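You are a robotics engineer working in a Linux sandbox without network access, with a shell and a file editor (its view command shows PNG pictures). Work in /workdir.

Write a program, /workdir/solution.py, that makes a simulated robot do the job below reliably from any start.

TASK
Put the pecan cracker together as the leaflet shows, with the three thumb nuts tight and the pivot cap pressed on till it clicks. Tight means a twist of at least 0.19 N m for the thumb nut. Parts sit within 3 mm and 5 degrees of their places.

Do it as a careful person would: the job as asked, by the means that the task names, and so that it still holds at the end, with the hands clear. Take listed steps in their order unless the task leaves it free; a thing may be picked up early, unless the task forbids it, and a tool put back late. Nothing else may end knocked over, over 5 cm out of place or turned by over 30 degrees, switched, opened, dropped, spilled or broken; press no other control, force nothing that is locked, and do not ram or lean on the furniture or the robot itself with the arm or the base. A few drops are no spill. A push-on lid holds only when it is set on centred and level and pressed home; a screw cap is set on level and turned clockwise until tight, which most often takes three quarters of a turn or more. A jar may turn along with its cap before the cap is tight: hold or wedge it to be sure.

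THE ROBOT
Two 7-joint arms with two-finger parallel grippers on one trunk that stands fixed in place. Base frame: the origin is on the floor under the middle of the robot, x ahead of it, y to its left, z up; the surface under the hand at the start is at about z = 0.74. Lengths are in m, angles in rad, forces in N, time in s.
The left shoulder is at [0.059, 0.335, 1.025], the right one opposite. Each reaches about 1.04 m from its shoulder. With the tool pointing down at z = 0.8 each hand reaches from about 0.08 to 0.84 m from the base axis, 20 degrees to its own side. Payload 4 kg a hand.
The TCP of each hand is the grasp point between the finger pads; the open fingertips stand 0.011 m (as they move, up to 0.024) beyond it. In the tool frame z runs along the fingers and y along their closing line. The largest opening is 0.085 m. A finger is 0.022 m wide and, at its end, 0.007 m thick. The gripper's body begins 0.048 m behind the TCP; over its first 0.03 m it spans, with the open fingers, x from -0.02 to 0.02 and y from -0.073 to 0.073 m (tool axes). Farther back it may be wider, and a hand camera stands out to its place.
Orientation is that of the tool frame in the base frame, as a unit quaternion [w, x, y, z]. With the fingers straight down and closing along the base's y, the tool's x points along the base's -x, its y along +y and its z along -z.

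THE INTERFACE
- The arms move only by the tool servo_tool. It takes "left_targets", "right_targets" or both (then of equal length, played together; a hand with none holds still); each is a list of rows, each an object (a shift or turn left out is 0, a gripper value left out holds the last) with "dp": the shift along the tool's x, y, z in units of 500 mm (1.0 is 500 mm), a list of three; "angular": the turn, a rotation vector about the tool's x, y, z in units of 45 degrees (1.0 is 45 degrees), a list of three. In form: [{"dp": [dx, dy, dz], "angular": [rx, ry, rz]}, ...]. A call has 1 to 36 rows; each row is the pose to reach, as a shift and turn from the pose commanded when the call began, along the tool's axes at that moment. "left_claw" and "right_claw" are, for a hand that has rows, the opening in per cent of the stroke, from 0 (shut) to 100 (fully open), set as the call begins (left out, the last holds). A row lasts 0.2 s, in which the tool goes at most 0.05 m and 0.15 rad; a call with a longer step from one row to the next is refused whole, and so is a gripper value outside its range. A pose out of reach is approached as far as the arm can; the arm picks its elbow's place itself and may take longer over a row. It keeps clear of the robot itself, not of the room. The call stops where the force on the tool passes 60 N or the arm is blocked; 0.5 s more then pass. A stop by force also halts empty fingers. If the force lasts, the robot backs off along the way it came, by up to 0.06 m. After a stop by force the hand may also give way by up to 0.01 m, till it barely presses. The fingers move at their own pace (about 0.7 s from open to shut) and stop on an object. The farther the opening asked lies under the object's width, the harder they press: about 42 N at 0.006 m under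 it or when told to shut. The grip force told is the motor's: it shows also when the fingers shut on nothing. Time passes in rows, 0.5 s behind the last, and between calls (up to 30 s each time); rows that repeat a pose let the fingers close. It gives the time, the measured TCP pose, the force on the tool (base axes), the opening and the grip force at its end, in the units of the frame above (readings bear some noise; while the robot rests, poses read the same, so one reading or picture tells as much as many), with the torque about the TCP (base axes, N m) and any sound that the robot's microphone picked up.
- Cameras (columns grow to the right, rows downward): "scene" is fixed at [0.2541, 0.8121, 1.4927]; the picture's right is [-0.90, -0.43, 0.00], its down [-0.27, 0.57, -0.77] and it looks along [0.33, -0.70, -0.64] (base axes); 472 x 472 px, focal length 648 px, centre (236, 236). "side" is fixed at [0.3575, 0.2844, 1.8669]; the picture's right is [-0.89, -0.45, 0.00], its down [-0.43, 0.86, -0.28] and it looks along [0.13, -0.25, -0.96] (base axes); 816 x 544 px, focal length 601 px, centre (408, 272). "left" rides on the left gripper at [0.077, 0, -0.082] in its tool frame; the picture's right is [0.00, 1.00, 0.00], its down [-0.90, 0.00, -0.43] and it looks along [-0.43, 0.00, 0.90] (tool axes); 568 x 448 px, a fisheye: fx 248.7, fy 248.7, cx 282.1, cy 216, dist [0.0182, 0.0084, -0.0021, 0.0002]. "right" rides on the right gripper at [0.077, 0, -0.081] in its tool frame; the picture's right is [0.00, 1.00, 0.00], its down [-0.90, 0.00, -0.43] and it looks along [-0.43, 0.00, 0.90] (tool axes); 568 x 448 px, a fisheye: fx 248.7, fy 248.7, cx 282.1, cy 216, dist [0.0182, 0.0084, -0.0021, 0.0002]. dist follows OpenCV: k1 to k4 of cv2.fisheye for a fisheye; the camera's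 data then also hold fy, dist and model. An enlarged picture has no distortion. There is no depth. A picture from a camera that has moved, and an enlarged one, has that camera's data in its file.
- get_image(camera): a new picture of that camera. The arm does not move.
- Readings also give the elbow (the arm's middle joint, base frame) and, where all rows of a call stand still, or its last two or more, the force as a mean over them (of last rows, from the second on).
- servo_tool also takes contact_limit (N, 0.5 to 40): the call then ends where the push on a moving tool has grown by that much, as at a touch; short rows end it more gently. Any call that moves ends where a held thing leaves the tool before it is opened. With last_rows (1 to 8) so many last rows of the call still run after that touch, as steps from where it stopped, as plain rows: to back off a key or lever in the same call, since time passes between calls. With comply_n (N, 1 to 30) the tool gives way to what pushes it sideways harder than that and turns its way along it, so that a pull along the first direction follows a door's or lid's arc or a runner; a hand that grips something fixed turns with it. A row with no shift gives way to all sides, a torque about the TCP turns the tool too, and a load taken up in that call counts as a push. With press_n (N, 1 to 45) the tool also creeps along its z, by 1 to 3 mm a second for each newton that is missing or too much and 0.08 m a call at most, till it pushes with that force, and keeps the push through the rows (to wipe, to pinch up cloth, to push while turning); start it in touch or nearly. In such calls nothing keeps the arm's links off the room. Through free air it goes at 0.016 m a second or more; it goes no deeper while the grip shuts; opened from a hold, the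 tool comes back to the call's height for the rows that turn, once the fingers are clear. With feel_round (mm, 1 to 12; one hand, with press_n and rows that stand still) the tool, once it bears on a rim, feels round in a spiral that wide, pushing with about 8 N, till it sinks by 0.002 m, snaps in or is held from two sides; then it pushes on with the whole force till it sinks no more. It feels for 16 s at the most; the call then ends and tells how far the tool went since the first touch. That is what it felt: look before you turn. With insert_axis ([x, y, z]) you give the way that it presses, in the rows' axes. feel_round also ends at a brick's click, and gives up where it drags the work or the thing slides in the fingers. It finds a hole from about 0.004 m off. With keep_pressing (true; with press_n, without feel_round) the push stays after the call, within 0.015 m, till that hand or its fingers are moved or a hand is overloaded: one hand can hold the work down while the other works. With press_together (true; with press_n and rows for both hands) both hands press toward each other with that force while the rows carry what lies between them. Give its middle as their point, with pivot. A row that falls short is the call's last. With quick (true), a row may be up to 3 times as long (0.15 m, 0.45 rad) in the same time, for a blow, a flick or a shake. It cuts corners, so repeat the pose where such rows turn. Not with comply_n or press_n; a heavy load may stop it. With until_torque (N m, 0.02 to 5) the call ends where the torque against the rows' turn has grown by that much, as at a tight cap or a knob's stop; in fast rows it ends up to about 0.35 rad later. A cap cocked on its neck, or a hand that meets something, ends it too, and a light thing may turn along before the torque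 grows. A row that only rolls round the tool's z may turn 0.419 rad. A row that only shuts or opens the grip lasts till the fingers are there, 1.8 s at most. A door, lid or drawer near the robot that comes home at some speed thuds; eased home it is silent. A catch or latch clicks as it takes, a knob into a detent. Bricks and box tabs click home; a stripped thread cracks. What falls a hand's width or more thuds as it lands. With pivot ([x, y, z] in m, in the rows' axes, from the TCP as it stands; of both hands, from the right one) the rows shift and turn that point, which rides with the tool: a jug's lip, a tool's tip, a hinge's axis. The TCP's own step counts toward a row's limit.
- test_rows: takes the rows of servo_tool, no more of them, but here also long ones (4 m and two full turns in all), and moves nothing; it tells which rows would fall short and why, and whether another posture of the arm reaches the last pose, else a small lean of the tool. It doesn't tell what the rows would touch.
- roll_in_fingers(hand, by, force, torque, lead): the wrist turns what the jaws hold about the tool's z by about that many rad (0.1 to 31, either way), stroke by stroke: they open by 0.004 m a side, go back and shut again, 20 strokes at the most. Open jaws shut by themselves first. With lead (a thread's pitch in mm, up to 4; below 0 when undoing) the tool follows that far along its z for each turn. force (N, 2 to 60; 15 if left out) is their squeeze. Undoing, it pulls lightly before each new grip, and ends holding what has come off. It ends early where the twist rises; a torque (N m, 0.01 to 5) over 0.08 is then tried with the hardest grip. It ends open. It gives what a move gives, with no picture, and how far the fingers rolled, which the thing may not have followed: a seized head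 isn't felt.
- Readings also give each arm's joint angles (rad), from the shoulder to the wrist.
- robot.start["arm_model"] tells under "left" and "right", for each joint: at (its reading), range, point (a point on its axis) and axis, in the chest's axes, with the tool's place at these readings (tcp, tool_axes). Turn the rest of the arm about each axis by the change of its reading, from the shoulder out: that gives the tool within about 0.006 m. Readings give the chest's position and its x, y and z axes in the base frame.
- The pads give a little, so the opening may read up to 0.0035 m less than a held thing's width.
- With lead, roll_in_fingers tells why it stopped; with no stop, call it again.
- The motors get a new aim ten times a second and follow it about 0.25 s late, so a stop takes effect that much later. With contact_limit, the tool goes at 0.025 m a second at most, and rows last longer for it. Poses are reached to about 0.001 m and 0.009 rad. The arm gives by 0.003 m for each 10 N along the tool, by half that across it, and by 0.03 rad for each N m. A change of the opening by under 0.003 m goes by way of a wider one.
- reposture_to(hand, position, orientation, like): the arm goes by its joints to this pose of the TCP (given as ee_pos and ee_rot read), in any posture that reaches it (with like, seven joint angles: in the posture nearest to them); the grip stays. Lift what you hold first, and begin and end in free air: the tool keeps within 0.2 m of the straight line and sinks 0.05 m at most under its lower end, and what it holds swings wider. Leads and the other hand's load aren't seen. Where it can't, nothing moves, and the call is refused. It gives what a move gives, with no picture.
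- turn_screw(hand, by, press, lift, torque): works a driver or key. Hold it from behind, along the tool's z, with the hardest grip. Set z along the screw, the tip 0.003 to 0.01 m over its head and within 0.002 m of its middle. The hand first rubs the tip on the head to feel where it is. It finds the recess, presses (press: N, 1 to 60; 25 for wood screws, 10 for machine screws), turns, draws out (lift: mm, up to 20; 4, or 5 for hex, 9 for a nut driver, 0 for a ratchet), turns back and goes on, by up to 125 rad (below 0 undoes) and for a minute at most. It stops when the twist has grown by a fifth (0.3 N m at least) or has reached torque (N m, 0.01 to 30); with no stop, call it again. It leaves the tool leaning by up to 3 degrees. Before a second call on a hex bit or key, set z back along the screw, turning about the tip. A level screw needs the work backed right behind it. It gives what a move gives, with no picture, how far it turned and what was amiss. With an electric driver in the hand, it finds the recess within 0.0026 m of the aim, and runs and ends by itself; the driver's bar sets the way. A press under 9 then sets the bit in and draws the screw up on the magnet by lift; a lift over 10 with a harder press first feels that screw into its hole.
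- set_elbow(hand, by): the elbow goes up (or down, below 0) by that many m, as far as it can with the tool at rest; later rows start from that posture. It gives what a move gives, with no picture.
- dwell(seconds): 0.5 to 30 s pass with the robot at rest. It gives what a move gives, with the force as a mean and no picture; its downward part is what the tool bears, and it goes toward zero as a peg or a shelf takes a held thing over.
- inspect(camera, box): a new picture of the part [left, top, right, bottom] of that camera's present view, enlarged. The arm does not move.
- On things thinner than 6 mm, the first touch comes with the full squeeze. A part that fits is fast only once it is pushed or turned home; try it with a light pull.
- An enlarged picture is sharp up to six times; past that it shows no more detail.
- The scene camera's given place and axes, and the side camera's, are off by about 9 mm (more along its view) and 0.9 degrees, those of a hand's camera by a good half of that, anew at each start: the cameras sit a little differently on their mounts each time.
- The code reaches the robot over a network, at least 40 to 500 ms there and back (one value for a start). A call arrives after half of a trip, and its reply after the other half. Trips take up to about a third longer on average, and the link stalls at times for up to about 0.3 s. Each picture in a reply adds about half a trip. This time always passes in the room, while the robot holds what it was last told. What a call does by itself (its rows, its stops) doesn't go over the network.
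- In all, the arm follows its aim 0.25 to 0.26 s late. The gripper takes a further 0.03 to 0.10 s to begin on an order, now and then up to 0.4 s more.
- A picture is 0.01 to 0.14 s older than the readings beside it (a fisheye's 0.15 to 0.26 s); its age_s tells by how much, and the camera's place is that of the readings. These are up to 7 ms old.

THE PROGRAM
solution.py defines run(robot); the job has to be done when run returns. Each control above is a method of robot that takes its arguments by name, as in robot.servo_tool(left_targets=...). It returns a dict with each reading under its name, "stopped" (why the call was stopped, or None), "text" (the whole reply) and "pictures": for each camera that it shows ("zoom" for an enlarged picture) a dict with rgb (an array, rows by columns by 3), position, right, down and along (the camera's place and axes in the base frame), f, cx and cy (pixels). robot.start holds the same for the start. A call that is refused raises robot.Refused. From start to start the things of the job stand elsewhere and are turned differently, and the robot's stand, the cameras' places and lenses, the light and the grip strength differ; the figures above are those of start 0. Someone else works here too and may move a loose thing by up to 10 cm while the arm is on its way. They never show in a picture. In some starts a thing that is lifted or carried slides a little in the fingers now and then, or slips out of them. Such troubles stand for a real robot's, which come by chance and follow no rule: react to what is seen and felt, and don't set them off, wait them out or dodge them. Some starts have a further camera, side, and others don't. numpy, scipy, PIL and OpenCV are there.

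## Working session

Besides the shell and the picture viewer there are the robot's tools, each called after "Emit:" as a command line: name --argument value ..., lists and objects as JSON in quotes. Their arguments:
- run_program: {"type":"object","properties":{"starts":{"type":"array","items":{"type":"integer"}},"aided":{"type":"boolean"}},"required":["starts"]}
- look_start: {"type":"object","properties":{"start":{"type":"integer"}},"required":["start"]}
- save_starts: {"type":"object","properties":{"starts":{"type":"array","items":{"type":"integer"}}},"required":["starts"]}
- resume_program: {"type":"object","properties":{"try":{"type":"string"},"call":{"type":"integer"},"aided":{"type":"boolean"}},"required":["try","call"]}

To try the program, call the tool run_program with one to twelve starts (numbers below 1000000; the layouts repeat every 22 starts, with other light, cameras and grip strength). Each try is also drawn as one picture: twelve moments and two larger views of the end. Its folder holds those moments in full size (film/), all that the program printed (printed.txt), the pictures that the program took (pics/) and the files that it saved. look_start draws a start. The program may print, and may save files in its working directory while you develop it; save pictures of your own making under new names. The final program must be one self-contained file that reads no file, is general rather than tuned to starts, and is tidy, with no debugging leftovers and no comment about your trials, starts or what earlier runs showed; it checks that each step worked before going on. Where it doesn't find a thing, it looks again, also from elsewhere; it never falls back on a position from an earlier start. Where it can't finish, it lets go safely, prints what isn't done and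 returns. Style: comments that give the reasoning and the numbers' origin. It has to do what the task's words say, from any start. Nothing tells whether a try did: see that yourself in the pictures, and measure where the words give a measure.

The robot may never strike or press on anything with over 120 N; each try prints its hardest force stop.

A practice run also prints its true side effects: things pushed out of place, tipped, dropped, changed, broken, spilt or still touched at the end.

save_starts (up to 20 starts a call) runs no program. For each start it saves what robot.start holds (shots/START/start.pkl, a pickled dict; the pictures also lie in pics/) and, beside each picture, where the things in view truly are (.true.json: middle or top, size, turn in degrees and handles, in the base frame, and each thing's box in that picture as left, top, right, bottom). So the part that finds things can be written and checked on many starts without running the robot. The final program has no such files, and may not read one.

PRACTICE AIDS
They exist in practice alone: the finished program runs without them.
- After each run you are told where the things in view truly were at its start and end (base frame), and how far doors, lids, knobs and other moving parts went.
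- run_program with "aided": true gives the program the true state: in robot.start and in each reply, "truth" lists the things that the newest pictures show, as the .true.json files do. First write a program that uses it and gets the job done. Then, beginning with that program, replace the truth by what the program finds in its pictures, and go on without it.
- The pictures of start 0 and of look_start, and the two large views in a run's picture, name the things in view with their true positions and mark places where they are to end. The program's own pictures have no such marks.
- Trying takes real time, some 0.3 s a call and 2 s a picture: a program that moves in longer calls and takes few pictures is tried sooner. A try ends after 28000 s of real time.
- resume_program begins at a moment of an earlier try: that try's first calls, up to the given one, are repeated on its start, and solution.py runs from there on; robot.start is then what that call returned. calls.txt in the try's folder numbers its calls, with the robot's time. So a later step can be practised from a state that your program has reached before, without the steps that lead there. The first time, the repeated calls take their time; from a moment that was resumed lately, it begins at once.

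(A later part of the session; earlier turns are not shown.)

Emit:
run_program --starts '[690,679,674,712,666,673,675,665,670,676]' --aided false

```text
start 690: the program ran to its end; ended at 1379 s after 484 calls; force stops 0; side effects: none; picture: runs/049_start690/film.png
truly, at the start (base frame, m): cracker bed middle [0.495, -0.074, 0.769], turned 16.0 degrees; anvil block middle [0.726, 0.244, 0.753], turned -109.0 degrees; ram middle [0.566, 0.281, 0.76], turned -104.0 degrees; keeper plate middle [0.735, 0.051, 0.745], turned 66.0 degrees; cracker lever middle [0.785, -0.465, 0.76], turned -109.0 degrees; connecting bar middle [0.445, -0.44, 0.745], turned 94.0 degrees; shell guard middle [0.738, -0.047, 0.76], turned 110.0 degrees; thumb nut middle [0.589, -0.225, 0.747], turned -132.0 degrees; thumb nut middle [0.698, -0.249, 0.747], turned -61.0 degrees; thumb nut middle [0.62, -0.296, 0.749], turned 83.0 degrees; pivot cap middle [0.468, -0.244, 0.748], turned -44.0 degrees; parts tray middle [0.577, -0.366, 0.745], turned -76.0 degrees
truly, at the end (base frame, m): cracker bed middle [0.495, -0.074, 0.769], turned 16.0 degrees; anvil block middle [0.389, -0.091, 0.767], turned 16.0 degrees; ram middle [0.484, -0.064, 0.774], turned 16.0 degrees; keeper plate middle [0.483, -0.065, 0.78], turned 16.0 degrees; cracker lever middle [0.646, -0.036, 0.774], turned 16.0 degrees; connecting bar middle [0.543, -0.047, 0.779], turned 15.0 degrees; shell guard middle [0.434, -0.079, 0.774], turned -164.0 degrees; thumb nut middle [0.383, -0.093, 0.787], turned -2.0 degrees; thumb nut middle [0.489, -0.092, 0.792], turned 52.0 degrees; thumb nut middle [0.474, -0.038, 0.792], turned 93.0 degrees; pivot cap middle [0.58, -0.068, 0.783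], turned -8.0 degrees; parts tray middle [0.576, -0.366, 0.745], turned -75.0 degrees
Trouble: the ram slipped out of the fingers.
Trouble: the keeper isn't where it was.
Trouble: the guard slipped out of the fingers.
Trouble: the lever slipped out of the fingers.
Trouble: the lever slipped out of the fingers.
The cracker is assembled.

start 679: the program ran to its end; ended at 1188 s after 442 calls; force stops 0; side effects: none; picture: runs/049_start679/film.png
truly, at the start (base frame, m): cracker bed middle [0.65, -0.096, 0.769], turned -178.0 degrees; anvil block middle [0.459, 0.088, 0.753], turned -104.0 degrees; ram middle [0.742, 0.031, 0.76], turned 26.0 degrees; keeper plate middle [0.637, 0.116, 0.745], turned 90.0 degrees; cracker lever middle [0.785, -0.413, 0.76], turned -15.0 degrees; connecting bar middle [0.59, -0.474, 0.745], turned -9.0 degrees; shell guard middle [0.621, 0.236, 0.76], turned 35.0 degrees; thumb nut middle [0.594, -0.309, 0.747], turned 36.0 degrees; thumb nut middle [0.669, -0.199, 0.747], turned 139.0 degrees; thumb nut middle [0.756, -0.317, 0.747], turned -45.0 degrees; pivot cap middle [0.472, -0.259, 0.752], turned 148.0 degrees; parts tray middle [0.426, -0.303, 0.745], turned -103.0 degrees
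truly, at the end (base frame, m): cracker bed middle [0.65, -0.096, 0.769], turned -178.0 degrees; anvil block middle [0.757, -0.105, 0.767], turned -178.0 degrees; ram middle [0.658, -0.107, 0.774], turned -179.0 degrees; keeper plate middle [0.661, -0.108, 0.78], turned -179.0 degrees; cracker lever middle [0.494, -0.095, 0.774], turned -179.0 degrees; connecting bar middle [0.596, -0.11, 0.779], turned -178.0 degrees; shell guard middle [0.71, -0.106, 0.774], turned 1.0 degrees; thumb nut middle [0.661, -0.136, 0.792], turned -128.0 degrees; thumb nut middle [0.763, -0.105, 0.787], turned -84.0 degrees; thumb nut middle [0.659, -0.08, 0.792], turned 54.0 degrees; pivot cap middle [0.565, -0.08, 0.783], turned -53.0 degrees; parts tray middle [0.426, -0.303, 0.745], turned -103.0 degrees
The cracker is assembled.

start 674: the program ran to its end; ended at 1150 s after 383 calls; force stops 0; side effects: none; picture: runs/049_start674/film.png
truly, at the start (base frame, m): cracker bed middle [0.565, 0.075, 0.769], turned -177.0 degrees; anvil block middle [0.565, 0.512, 0.753], turned -158.0 degrees; ram middle [0.755, 0.098, 0.76], turned -67.0 degrees; keeper plate middle [0.869, 0.44, 0.745], turned 176.0 degrees; cracker lever middle [0.757, -0.195, 0.76], turned -80.0 degrees; connecting bar middle [0.654, -0.155, 0.745], turned -85.0 degrees; shell guard middle [0.704, 0.233, 0.76], turned 23.0 degrees; thumb nut middle [0.619, 0.273, 0.747], turned 3.0 degrees; thumb nut middle [0.635, 0.209, 0.747], turned 4.0 degrees; thumb nut middle [0.371, 0.049, 0.747], turned -46.0 degrees; pivot cap middle [0.436, -0.199, 0.752], turned 83.0 degrees; parts tray middle [0.469, -0.162, 0.745], turned -87.0 degrees
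truly, at the end (base frame, m): cracker bed middle [0.566, 0.075, 0.769], turned -177.0 degrees; anvil block middle [0.674, 0.069, 0.767], turned -177.0 degrees; ram middle [0.574, 0.064, 0.774], turned -176.0 degrees; keeper plate middle [0.577, 0.064, 0.78], turned -177.0 degrees; cracker lever middle [0.41, 0.071, 0.774], turned -177.0 degrees; connecting bar middle [0.512, 0.059, 0.779], turned -176.0 degrees; shell guard middle [0.626, 0.066, 0.774], turned 3.0 degrees; thumb nut middle [0.575, 0.091, 0.792], turned 122.0 degrees; thumb nut middle [0.679, 0.069, 0.787], turned 4.0 degrees; thumb nut middle [0.578, 0.036, 0.792], turned -162.0 degrees; pivot cap middle [0.481, 0.088, 0.783], turned -93.0 degrees; parts tray middle [0.469, -0.162, 0.745], turned -87.0 degrees
Trouble: the fingers didn't close on the nut.
The cracker is assembled.

start 712: the program ran to its end; ended at 1475 s after 503 calls; force stops 0; side effects: none; picture: runs/049_start712/film.png
truly, at the start (base frame, m): cracker bed middle [0.495, -0.074, 0.769], turned 16.0 degrees; anvil block middle [0.726, 0.244, 0.753], turned -109.0 degrees; ram middle [0.566, 0.281, 0.76], turned -104.0 degrees; keeper plate middle [0.735, 0.051, 0.745], turned 66.0 degrees; cracker lever middle [0.785, -0.465, 0.76], turned -109.0 degrees; connecting bar middle [0.445, -0.44, 0.745], turned 94.0 degrees; shell guard middle [0.738, -0.047, 0.76], turned 110.0 degrees; thumb nut middle [0.589, -0.225, 0.747], turned -132.0 degrees; thumb nut middle [0.698, -0.249, 0.747], turned -61.0 degrees; thumb nut middle [0.62, -0.296, 0.749], turned 83.0 degrees; pivot cap middle [0.468, -0.244, 0.748], turned -44.0 degrees; parts tray middle [0.577, -0.366, 0.745], turned -76.0 degrees
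truly, at the end (base frame, m): cracker bed middle [0.495, -0.074, 0.769], turned 16.0 degrees; anvil block middle [0.389, -0.092, 0.767], turned 16.0 degrees; ram middle [0.485, -0.064, 0.774], turned 15.0 degrees; keeper plate middle [0.483, -0.065, 0.78], turned 16.0 degrees; cracker lever middle [0.646, -0.037, 0.774], turned 16.0 degrees; connecting bar middle [0.545, -0.048, 0.779], turned 16.0 degrees; shell guard middle [0.434, -0.079, 0.774], turned -164.0 degrees; thumb nut middle [0.383, -0.093, 0.787], turned -43.0 degrees; thumb nut middle [0.49, -0.092, 0.792], turned 32.0 degrees; thumb nut middle [0.474, -0.038, 0.792], turned 166.0 degrees; pivot cap middle [0.581, -0.068, 0.783], turned -129.0 degrees; parts tray middle [0.577, -0.366, 0.745], turned -76.0 degrees
Trouble: the fingers didn't close on the keeper.
Trouble: the nut isn't on its thread.
Trouble: the nut slipped out of the fingers.
Trouble: the lever slipped out of the fingers.
The cracker is assembled.

start 666: the program ran to its end; ended at 1315 s after 490 calls; force stops 0; side effects: none; picture: runs/049_start666/film.png
truly, at the start (base frame, m): cracker bed middle [0.629, -0.004, 0.769], turned 10.0 degrees; anvil block middle [0.515, 0.276, 0.753], turned -2.0 degrees; ram middle [0.574, 0.143, 0.76], turned 44.0 degrees; keeper plate middle [0.627, 0.4, 0.745], turned 149.0 degrees; cracker lever middle [0.744, -0.341, 0.76], turned -118.0 degrees; connecting bar middle [0.581, -0.485, 0.745], turned -55.0 degrees; shell guard middle [0.68, 0.211, 0.76], turned 151.0 degrees; thumb nut middle [0.564, -0.301, 0.751], turned -29.0 degrees; thumb nut middle [0.751, -0.191, 0.747], turned -88.0 degrees; thumb nut middle [0.437, -0.295, 0.747], turned -41.0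 degrees; pivot cap middle [0.34, -0.137, 0.748], turned 71.0 degrees; parts tray middle [0.555, -0.241, 0.745], turned -84.0 degrees
truly, at the end (base frame, m): cracker bed middle [0.598, -0.006, 0.769], turned 20.0 degrees; anvil block middle [0.493, -0.033, 0.767], turned 20.0 degrees; ram middle [0.585, 0.002, 0.774], turned 22.0 degrees; keeper plate middle [0.584, 0.001, 0.78], turned -160.0 degrees; cracker lever middle [0.745, 0.044, 0.774], turned 21.0 degrees; connecting bar middle [0.643, 0.024, 0.779], turned 20.0 degrees; shell guard middle [0.537, -0.016, 0.774], turned 20.0 degrees; thumb nut middle [0.488, -0.034, 0.787], turned 88.0 degrees; thumb nut middle [0.575, 0.028, 0.792], turned 39.0 degrees; thumb nut middle [0.594, -0.025, 0.792], turned 96.0 degrees; pivot cap middle [0.683, 0.006, 0.783], turned -133.0 degrees; parts tray middle [0.555, -0.241, 0.745], turned -84.0 degrees
Trouble: the nut isn't where it was.
The cracker is assembled.

start 673: the program ran to its end; ended at 1343 s after 437 calls; force stops 0; side effects: none; picture: runs/049_start673/film.png
truly, at the start (base frame, m): cracker bed middle [0.502, 0.176, 0.769], turned -9.0 degrees; anvil block middle [0.534, -0.044, 0.753], turned 8.0 degrees; ram middle [0.664, 0.398, 0.76], turned -124.0 degrees; keeper plate middle [0.882, 0.335, 0.745], turned -100.0 degrees; cracker lever middle [0.916, -0.347, 0.76], turned -91.0 degrees; connecting bar middle [0.658, -0.122, 0.745], turned 135.0 degrees; shell guard middle [0.756, 0.204, 0.76], turned -5.0 degrees; thumb nut middle [0.436, -0.23, 0.751], turned 30.0 degrees; thumb nut middle [0.746, -0.455, 0.747], turned -74.0 degrees; thumb nut middle [0.688, -0.334, 0.747], turned -141.0 degrees; pivot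 cap middle [0.491, -0.245, 0.752], turned -26.0 degrees; parts tray middle [0.452, -0.192, 0.745], turned -70.0 degrees
truly, at the end (base frame, m): cracker bed middle [0.501, 0.176, 0.769], turned -9.0 degrees; anvil block middle [0.397, 0.206, 0.767], turned -9.0 degrees; ram middle [0.495, 0.19, 0.774], turned -9.0 degrees; keeper plate middle [0.493, 0.189, 0.78], turned 171.0 degrees; cracker lever middle [0.654, 0.146, 0.774], turned -9.0 degrees; connecting bar middle [0.556, 0.18, 0.779], turned -9.0 degrees; shell guard middle [0.444, 0.198, 0.774], turned -10.0 degrees; thumb nut middle [0.392, 0.206, 0.787], turned -2.0 degrees; thumb nut middle [0.489, 0.162, 0.792], turned 173.0 degrees; thumb nut middle [0.498, 0.217, 0.792], turned 130.0 degrees; pivot cap middle [0.581, 0.145, 0.783], turned -14.0 degrees; parts tray middle [0.452, -0.192, 0.745], turned -70.0 degrees
Trouble: the fingers didn't close on the anvil.
Trouble: the nut slipped out of the fingers.
The cracker is assembled.

start 675: the program ran to its end; ended at 1371 s after 510 calls; force stops 0; side effects: none; picture: runs/049_start675/film.png
truly, at the start (base frame, m): cracker bed middle [0.518, 0.205, 0.769], turned 164.0 degrees; anvil block middle [0.652, 0.457, 0.753], turned -39.0 degrees; ram middle [0.663, 0.361, 0.76], turned -166.0 degrees; keeper plate middle [0.742, 0.541, 0.745], turned -51.0 degrees; cracker lever middle [0.441, 0.008, 0.76], turned -155.0 degrees; connecting bar middle [0.432, -0.125, 0.745], turned -171.0 degrees; shell guard middle [0.78, 0.265, 0.76], turned -14.0 degrees; thumb nut middle [0.716, -0.088, 0.751], turned -164.0 degrees; thumb nut middle [0.511, -0.398, 0.747], turned 15.0 degrees; thumb nut middle [0.801,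 -0.187, 0.747], turned -64.0 degrees; pivot cap middle [0.587, -0.219, 0.748], turned 16.0 degrees; parts tray middle [0.673, -0.072, 0.745], turned -57.0 degrees
truly, at the end (base frame, m): cracker bed middle [0.517, 0.205, 0.769], turned 164.0 degrees; anvil block middle [0.616, 0.164, 0.767], turned 164.0 degrees; ram middle [0.522, 0.191, 0.774], turned 162.0 degrees; keeper plate middle [0.524, 0.191, 0.78], turned -16.0 degrees; cracker lever middle [0.369, 0.253, 0.774], turned 164.0 degrees; connecting bar middle [0.462, 0.21, 0.779], turned 164.0 degrees; shell guard middle [0.571, 0.178, 0.774], turned -16.0 degrees; thumb nut middle [0.623, 0.162, 0.787], turned 158.0 degrees; thumb nut middle [0.532, 0.218, 0.792], turned -92.0 degrees; thumb nut middle [0.516, 0.164, 0.792], turned -2.0 degrees; pivot cap middle [0.442, 0.246, 0.784], turned 77.0 degrees
Trouble: the nut slipped out of the fingers.
Trouble: the cap slipped out of the fingers.
The cracker is assembled.

start 665: the program ran to its end; ended at 1106 s after 344 calls; force stops 0; side effects: none; picture: runs/049_start665/film.png
truly, at the start (base frame, m): cracker bed middle [0.656, 0.026, 0.769], turned -89.0 degrees; anvil block middle [0.538, 0.273, 0.753], turned -173.0 degrees; ram middle [0.441, 0.156, 0.76], turned 91.0 degrees; keeper plate middle [0.706, 0.239, 0.745], turned -62.0 degrees; cracker lever middle [0.783, -0.362, 0.76], turned -9.0 degrees; connecting bar middle [0.711, -0.166, 0.745], turned -21.0 degrees; shell guard middle [0.885, 0.333, 0.76], turned 103.0 degrees; thumb nut middle [0.506, -0.02, 0.747], turned -16.0 degrees; thumb nut middle [0.542, -0.375, 0.747], turned -130.0 degrees; thumb nut middle [0.402, -0.204, 0.751], turned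 -133.0 degrees; pivot cap middle [0.441, -0.013, 0.748], turned 142.0 degrees; parts tray middle [0.425, -0.198, 0.745], turned -85.0 degrees
truly, at the end (base frame, m): cracker bed middle [0.656, 0.026, 0.769], turned -89.0 degrees; anvil block middle [0.667, 0.133, 0.767], turned -89.0 degrees; ram middle [0.668, 0.035, 0.774], turned -89.0 degrees; keeper plate middle [0.668, 0.037, 0.78], turned -89.0 degrees; cracker lever middle [0.654, -0.129, 0.774], turned -89.0 degrees; connecting bar middle [0.669, -0.027, 0.779], turned -89.0 degrees; shell guard middle [0.667, 0.086, 0.774], turned -89.0 degrees; thumb nut middle [0.667, 0.139, 0.787], turned -127.0 degrees; thumb nut middle [0.64, 0.036, 0.792], turned 81.0 degrees; thumb nut middle [0.696, 0.036, 0.792], turned 137.0 degrees; pivot cap middle [0.639, -0.058, 0.784], turned -105.0 degrees; parts tray middle [0.425, -0.198, 0.745], turned -85.0 degrees
The cracker is assembled.

start 670: the program ran to its end; ended at 1100 s after 349 calls; force stops 0; side effects: none; picture: runs/049_start670/film.png
truly, at the start (base frame, m): cracker bed middle [0.655, 0.129, 0.769], turned -88.0 degrees; anvil block middle [0.701, 0.538, 0.753], turned -44.0 degrees; ram middle [0.486, 0.131, 0.76], turned 63.0 degrees; keeper plate middle [0.923, 0.367, 0.745], turned 146.0 degrees; cracker lever middle [0.734, -0.188, 0.76], turned 1.0 degrees; connecting bar middle [0.389, -0.206, 0.745], turned 92.0 degrees; shell guard middle [0.777, 0.117, 0.76], turned -52.0 degrees; thumb nut middle [0.698, -0.104, 0.747], turned -12.0 degrees; thumb nut middle [0.545, 0.019, 0.747], turned 4.0 degrees; thumb nut middle [0.568, -0.219, 0.751], turned -174.0 degrees; pivot cap middle [0.423, 0.011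, 0.748], turned -88.0 degrees; parts tray middle [0.559, -0.216, 0.745], turned -97.0 degrees
truly, at the end (base frame, m): cracker bed middle [0.655, 0.129, 0.769], turned -88.0 degrees; anvil block middle [0.663, 0.236, 0.767], turned -88.0 degrees; ram middle [0.668, 0.137, 0.774], turned -88.0 degrees; keeper plate middle [0.666, 0.14, 0.78], turned 93.0 degrees; cracker lever middle [0.657, -0.027, 0.774], turned -88.0 degrees; connecting bar middle [0.67, 0.075, 0.779], turned -88.0 degrees; shell guard middle [0.665, 0.189, 0.774], turned 92.0 degrees; thumb nut middle [0.695, 0.141, 0.792], turned -94.0 degrees; thumb nut middle [0.663, 0.243, 0.787], turned 13.0 degrees; thumb nut middle [0.639, 0.138, 0.792], turned -105.0 degrees; pivot cap middle [0.641, 0.044, 0.783], turned 45.0 degrees; parts tray middle [0.559, -0.216, 0.745], turned -97.0 degrees
The cracker is assembled.

start 676: the program ran to its end; ended at 1633 s after 595 calls; force stops 0; side effects: none; picture: runs/049_start676/film.png
truly, at the start (base frame, m): cracker bed middle [0.726, -0.105, 0.769], turned -96.0 degrees; anvil block middle [0.6, 0.052, 0.753], turned 82.0 degrees; ram middle [0.68, 0.314, 0.76], turned -176.0 degrees; keeper plate middle [0.946, 0.147, 0.745], turned 69.0 degrees; cracker lever middle [0.525, -0.11, 0.76], turned 175.0 degrees; connecting bar middle [0.52, -0.217, 0.745], turned -9.0 degrees; shell guard middle [0.727, 0.111, 0.76], turned -53.0 degrees; thumb nut middle [0.758, -0.327, 0.747], turned -31.0 degrees; thumb nut middle [0.691, -0.309, 0.747], turned 28.0 degrees; thumb nut middle [0.821, -0.331, 0.747], turned 178.0 degrees; pivot cap middle [0.555, -0.326, 0.752], turned 43.0 degrees; parts tray middle [0.571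, -0.385, 0.745], turned -79.0 degrees
truly, at the end (base frame, m): cracker bed middle [0.727, -0.105, 0.769], turned -96.0 degrees; anvil block middle [0.75, 0.0, 0.767], turned -97.0 degrees; ram middle [0.739, -0.098, 0.774], turned -96.0 degrees; keeper plate middle [0.74, -0.096, 0.78], turned 84.0 degrees; cracker lever middle [0.704, -0.259, 0.774], turned -96.0 degrees; connecting bar middle [0.733, -0.16, 0.779], turned -96.0 degrees; shell guard middle [0.745, -0.047, 0.774], turned -96.0 degrees; thumb nut middle [0.767, -0.099, 0.792], turned 38.0 degrees; thumb nut middle [0.751, 0.006, 0.787], turned 148.0 degrees; thumb nut middle [0.712, -0.093, 0.792], turned -161.0 degrees; pivot cap middle [0.699, -0.187, 0.782], turned 159.0 degrees; parts tray middle [0.571, -0.385, 0.745], turned -79.0 degrees
Trouble: the anvil slipped out of the fingers.
Trouble: the keeper slipped out of the fingers.
Trouble: the nut slipped out of the fingers.
The cracker is assembled.
```

```bash
cd /workdir && cmp solution.py runs/049_start676/solution.py && echo "same as tried" && python dev/chk.py <<'E'
690 495 -74 769 16; 389 -91 767 16; 484 -64 774 16; 483 -65 780 16; 646 -36 774 16; 543 -47 779 15; 434 -79 774 -164; 383 -93 787 0; 489 -92 792 0; 474 -38 792 0; 580 -68 783 0
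679 650 -96 769 -178; 757 -105 767 -178; 658 -107 774 -179; 661 -108 780 -179; 494 -95 774 -179; 596 -110 779 -178; 710 -106 774 1; 661 -136 792 0; 763 -105 787 0; 659 -80 792 0; 565 -80 783 0
674 566 75 769 -177; 674 69 767 -177; 574 64 774 -176; 577 64 780 -177; 410 71 774 -177; 512 59 779 -176; 626 66 774 3; 575 91 792 0; 679 69 787 0; 578 36 792 0; 481 88 783 0
712 495 -74 769 16; 389 -92 767 16; 485 -64 774 15; 483 -65 780 16; 646 -37 774 16; 545 -48 779 16; 434 -79 774 -164; 383 -93 787 0; 490 -92 792 0; 474 -38 792 0; 581 -68 783 0
666 598 -6 769 20; 493 -33 767 20; 585 2 774 22; 584 1 780 -160; 745 44 774 21; 643 24 779 20; 537 -16 774 20; 488 -34 787 0; 575 28 792 0; 594 -25 792 0; 683 6 783 0
673 501 176 769 -9; 397 206 767 -9; 495 190 774 -9; 493 189 780 171; 654 146 774 -9; 556 180 779 -9; 444 198 774 -10; 392 206 787 0; 489 162 792 0; 498 217 792 0; 581 145 783 0
675 517 205 769 164; 616 164 767 164; 522 191 774 162; 524 191 780 -16; 369 253 774 164; 462 210 779 164; 571 178 774 -16; 623 162 787 0; 532 218 792 0; 516 164 792 0; 442 246 784 0
665 656 26 769 -89; 667 133 767 -89; 668 35 774 -89; 668 37 780 -89; 654 -129 774 -89; 669 -27 779 -89; 667 86 774 -89; 667 139 787 0; 640 36 792 0; 696 36 792 0; 639 -58 784 0
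670 655 129 769 -88; 663 236 767 -88; 668 137 774 -88; 666 140 780 93; 657 -27 774 -88; 670 75 779 -88; 665 189 774 92; 695 141 792 0; 663 243 787 0; 639 138 792 0; 641 44 783 0
676 727 -105 769 -96; 750 0 767 -97; 739 -98 774 -96; 740 -96 780 84; 704 -259 774 -96; 733 -160 779 -96; 745 -47 774 -96; 767 -99 792 0; 751 6 787 0; 712 -93 792 0; 699 -187 782 0
E
grep -c slipped runs/049_*/printed.txt
```

```text
same as tried
690 OK  worst bar 1.0 mm, bar 0.8 deg | anv 0.7 ram 0.6 kee 0.9 lev 0.3 bar 1.0 gua 0.2 cap 0.8 nut 0.8
679 OK  worst ram 0.8 mm, anvil 0.5 deg | anv 0.3 ram 0.8 kee 0.7 lev 0.4 bar 0.7 gua 0.5 cap 0.6 nut 0.6
674 OK  worst bar 1.3 mm, ram 0.8 deg | anv 0.5 ram 0.8 kee 0.6 lev 0.6 bar 1.3 gua 0.7 cap 0.4 nut 0.5
712 OK  worst bar 1.4 mm, ram 0.8 deg | anv 0.4 ram 1.2 kee 0.9 lev 0.7 bar 1.4 gua 0.2 cap 0.5 nut 0.5
666 OK  worst bar 1.5 mm, ram 1.8 deg | anv 1.3 ram 1.4 kee 0.9 lev 1.1 bar 1.5 gua 0.7 cap 0.2 nut 0.6
673 OK  worst anvil 0.9 mm, guard 0.7 deg | anv 0.9 ram 0.9 kee 0.5 lev 0.4 bar 0.9 gua 0.5 cap 0.3 nut 0.6
675 OK  worst bar 1.5 mm, ram 1.8 deg | anv 0.5 ram 0.7 kee 0.8 lev 0.1 bar 1.5 gua 1.3 cap 1.3 nut 1.0
665 OK  worst lever 1.7 mm, anvil 0.5 deg | anv 0.1 ram 0.9 kee 0.9 lev 1.7 bar 1.0 gua 0.5 cap 1.0 nut 0.4
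670 OK  worst ram 1.4 mm, keeper 0.6 deg | anv 0.6 ram 1.4 kee 0.8 lev 0.8 bar 1.0 gua 0.6 cap 0.6 nut 0.9
676 OK  worst cap 1.4 mm, anvil 0.7 deg | anv 0.7 ram 0.9 kee 0.4 lev 1.0 bar 0.0 gua 0.6 cap 1.4 nut 1.0
runs/049_start665/printed.txt:0
runs/049_start666/printed.txt:0
runs/049_start670/printed.txt:0
runs/049_start673/printed.txt:1
runs/049_start674/printed.txt:0
runs/049_start675/printed.txt:2
runs/049_start676/printed.txt:3
runs/049_start679/printed.txt:0
runs/049_start690/printed.txt:4
runs/049_start712/printed.txt:2
```

View /workdir/runs/049_start675/film.png

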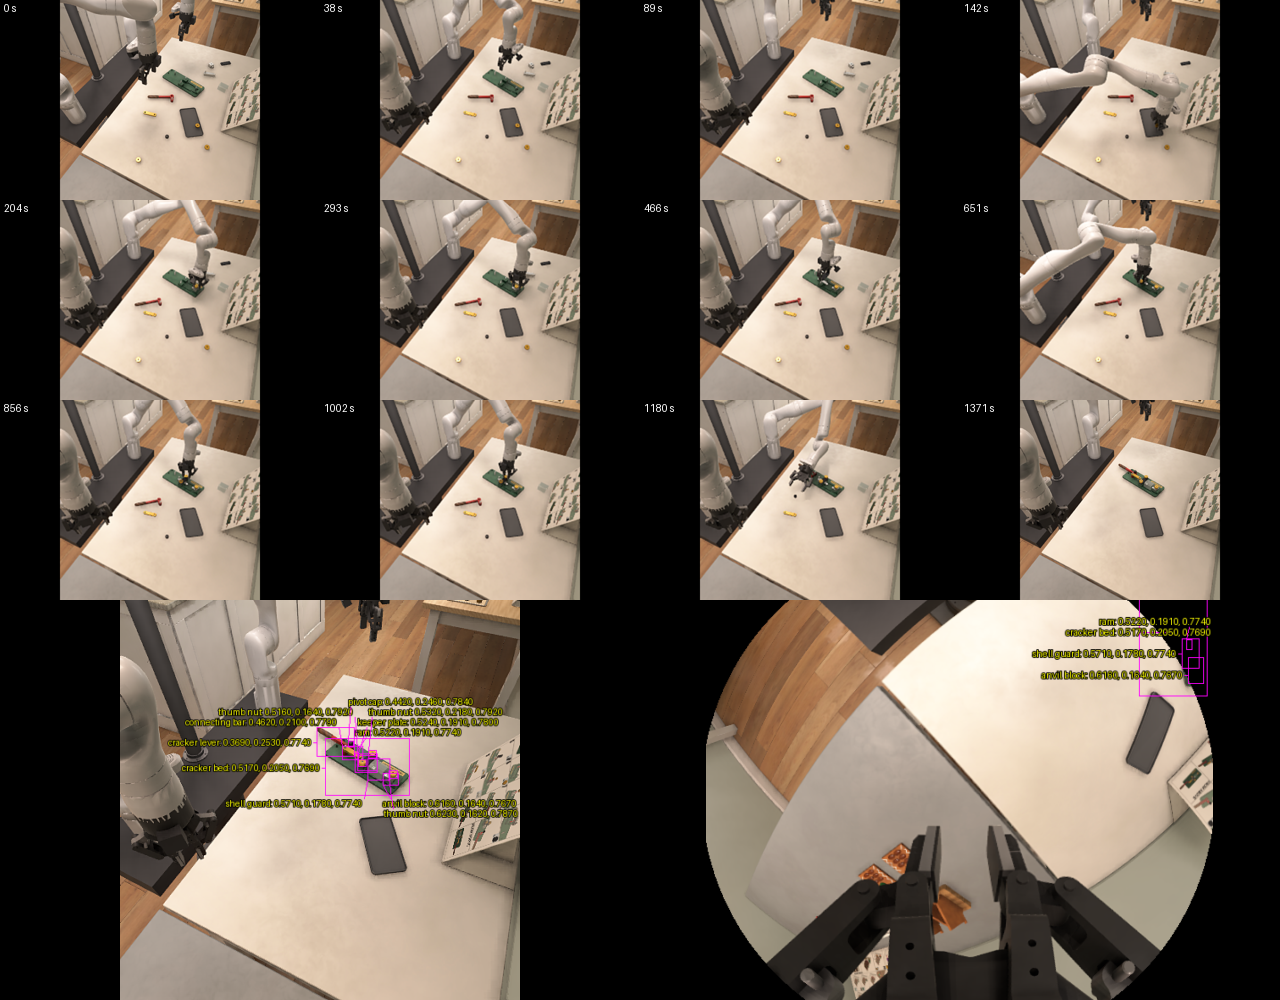

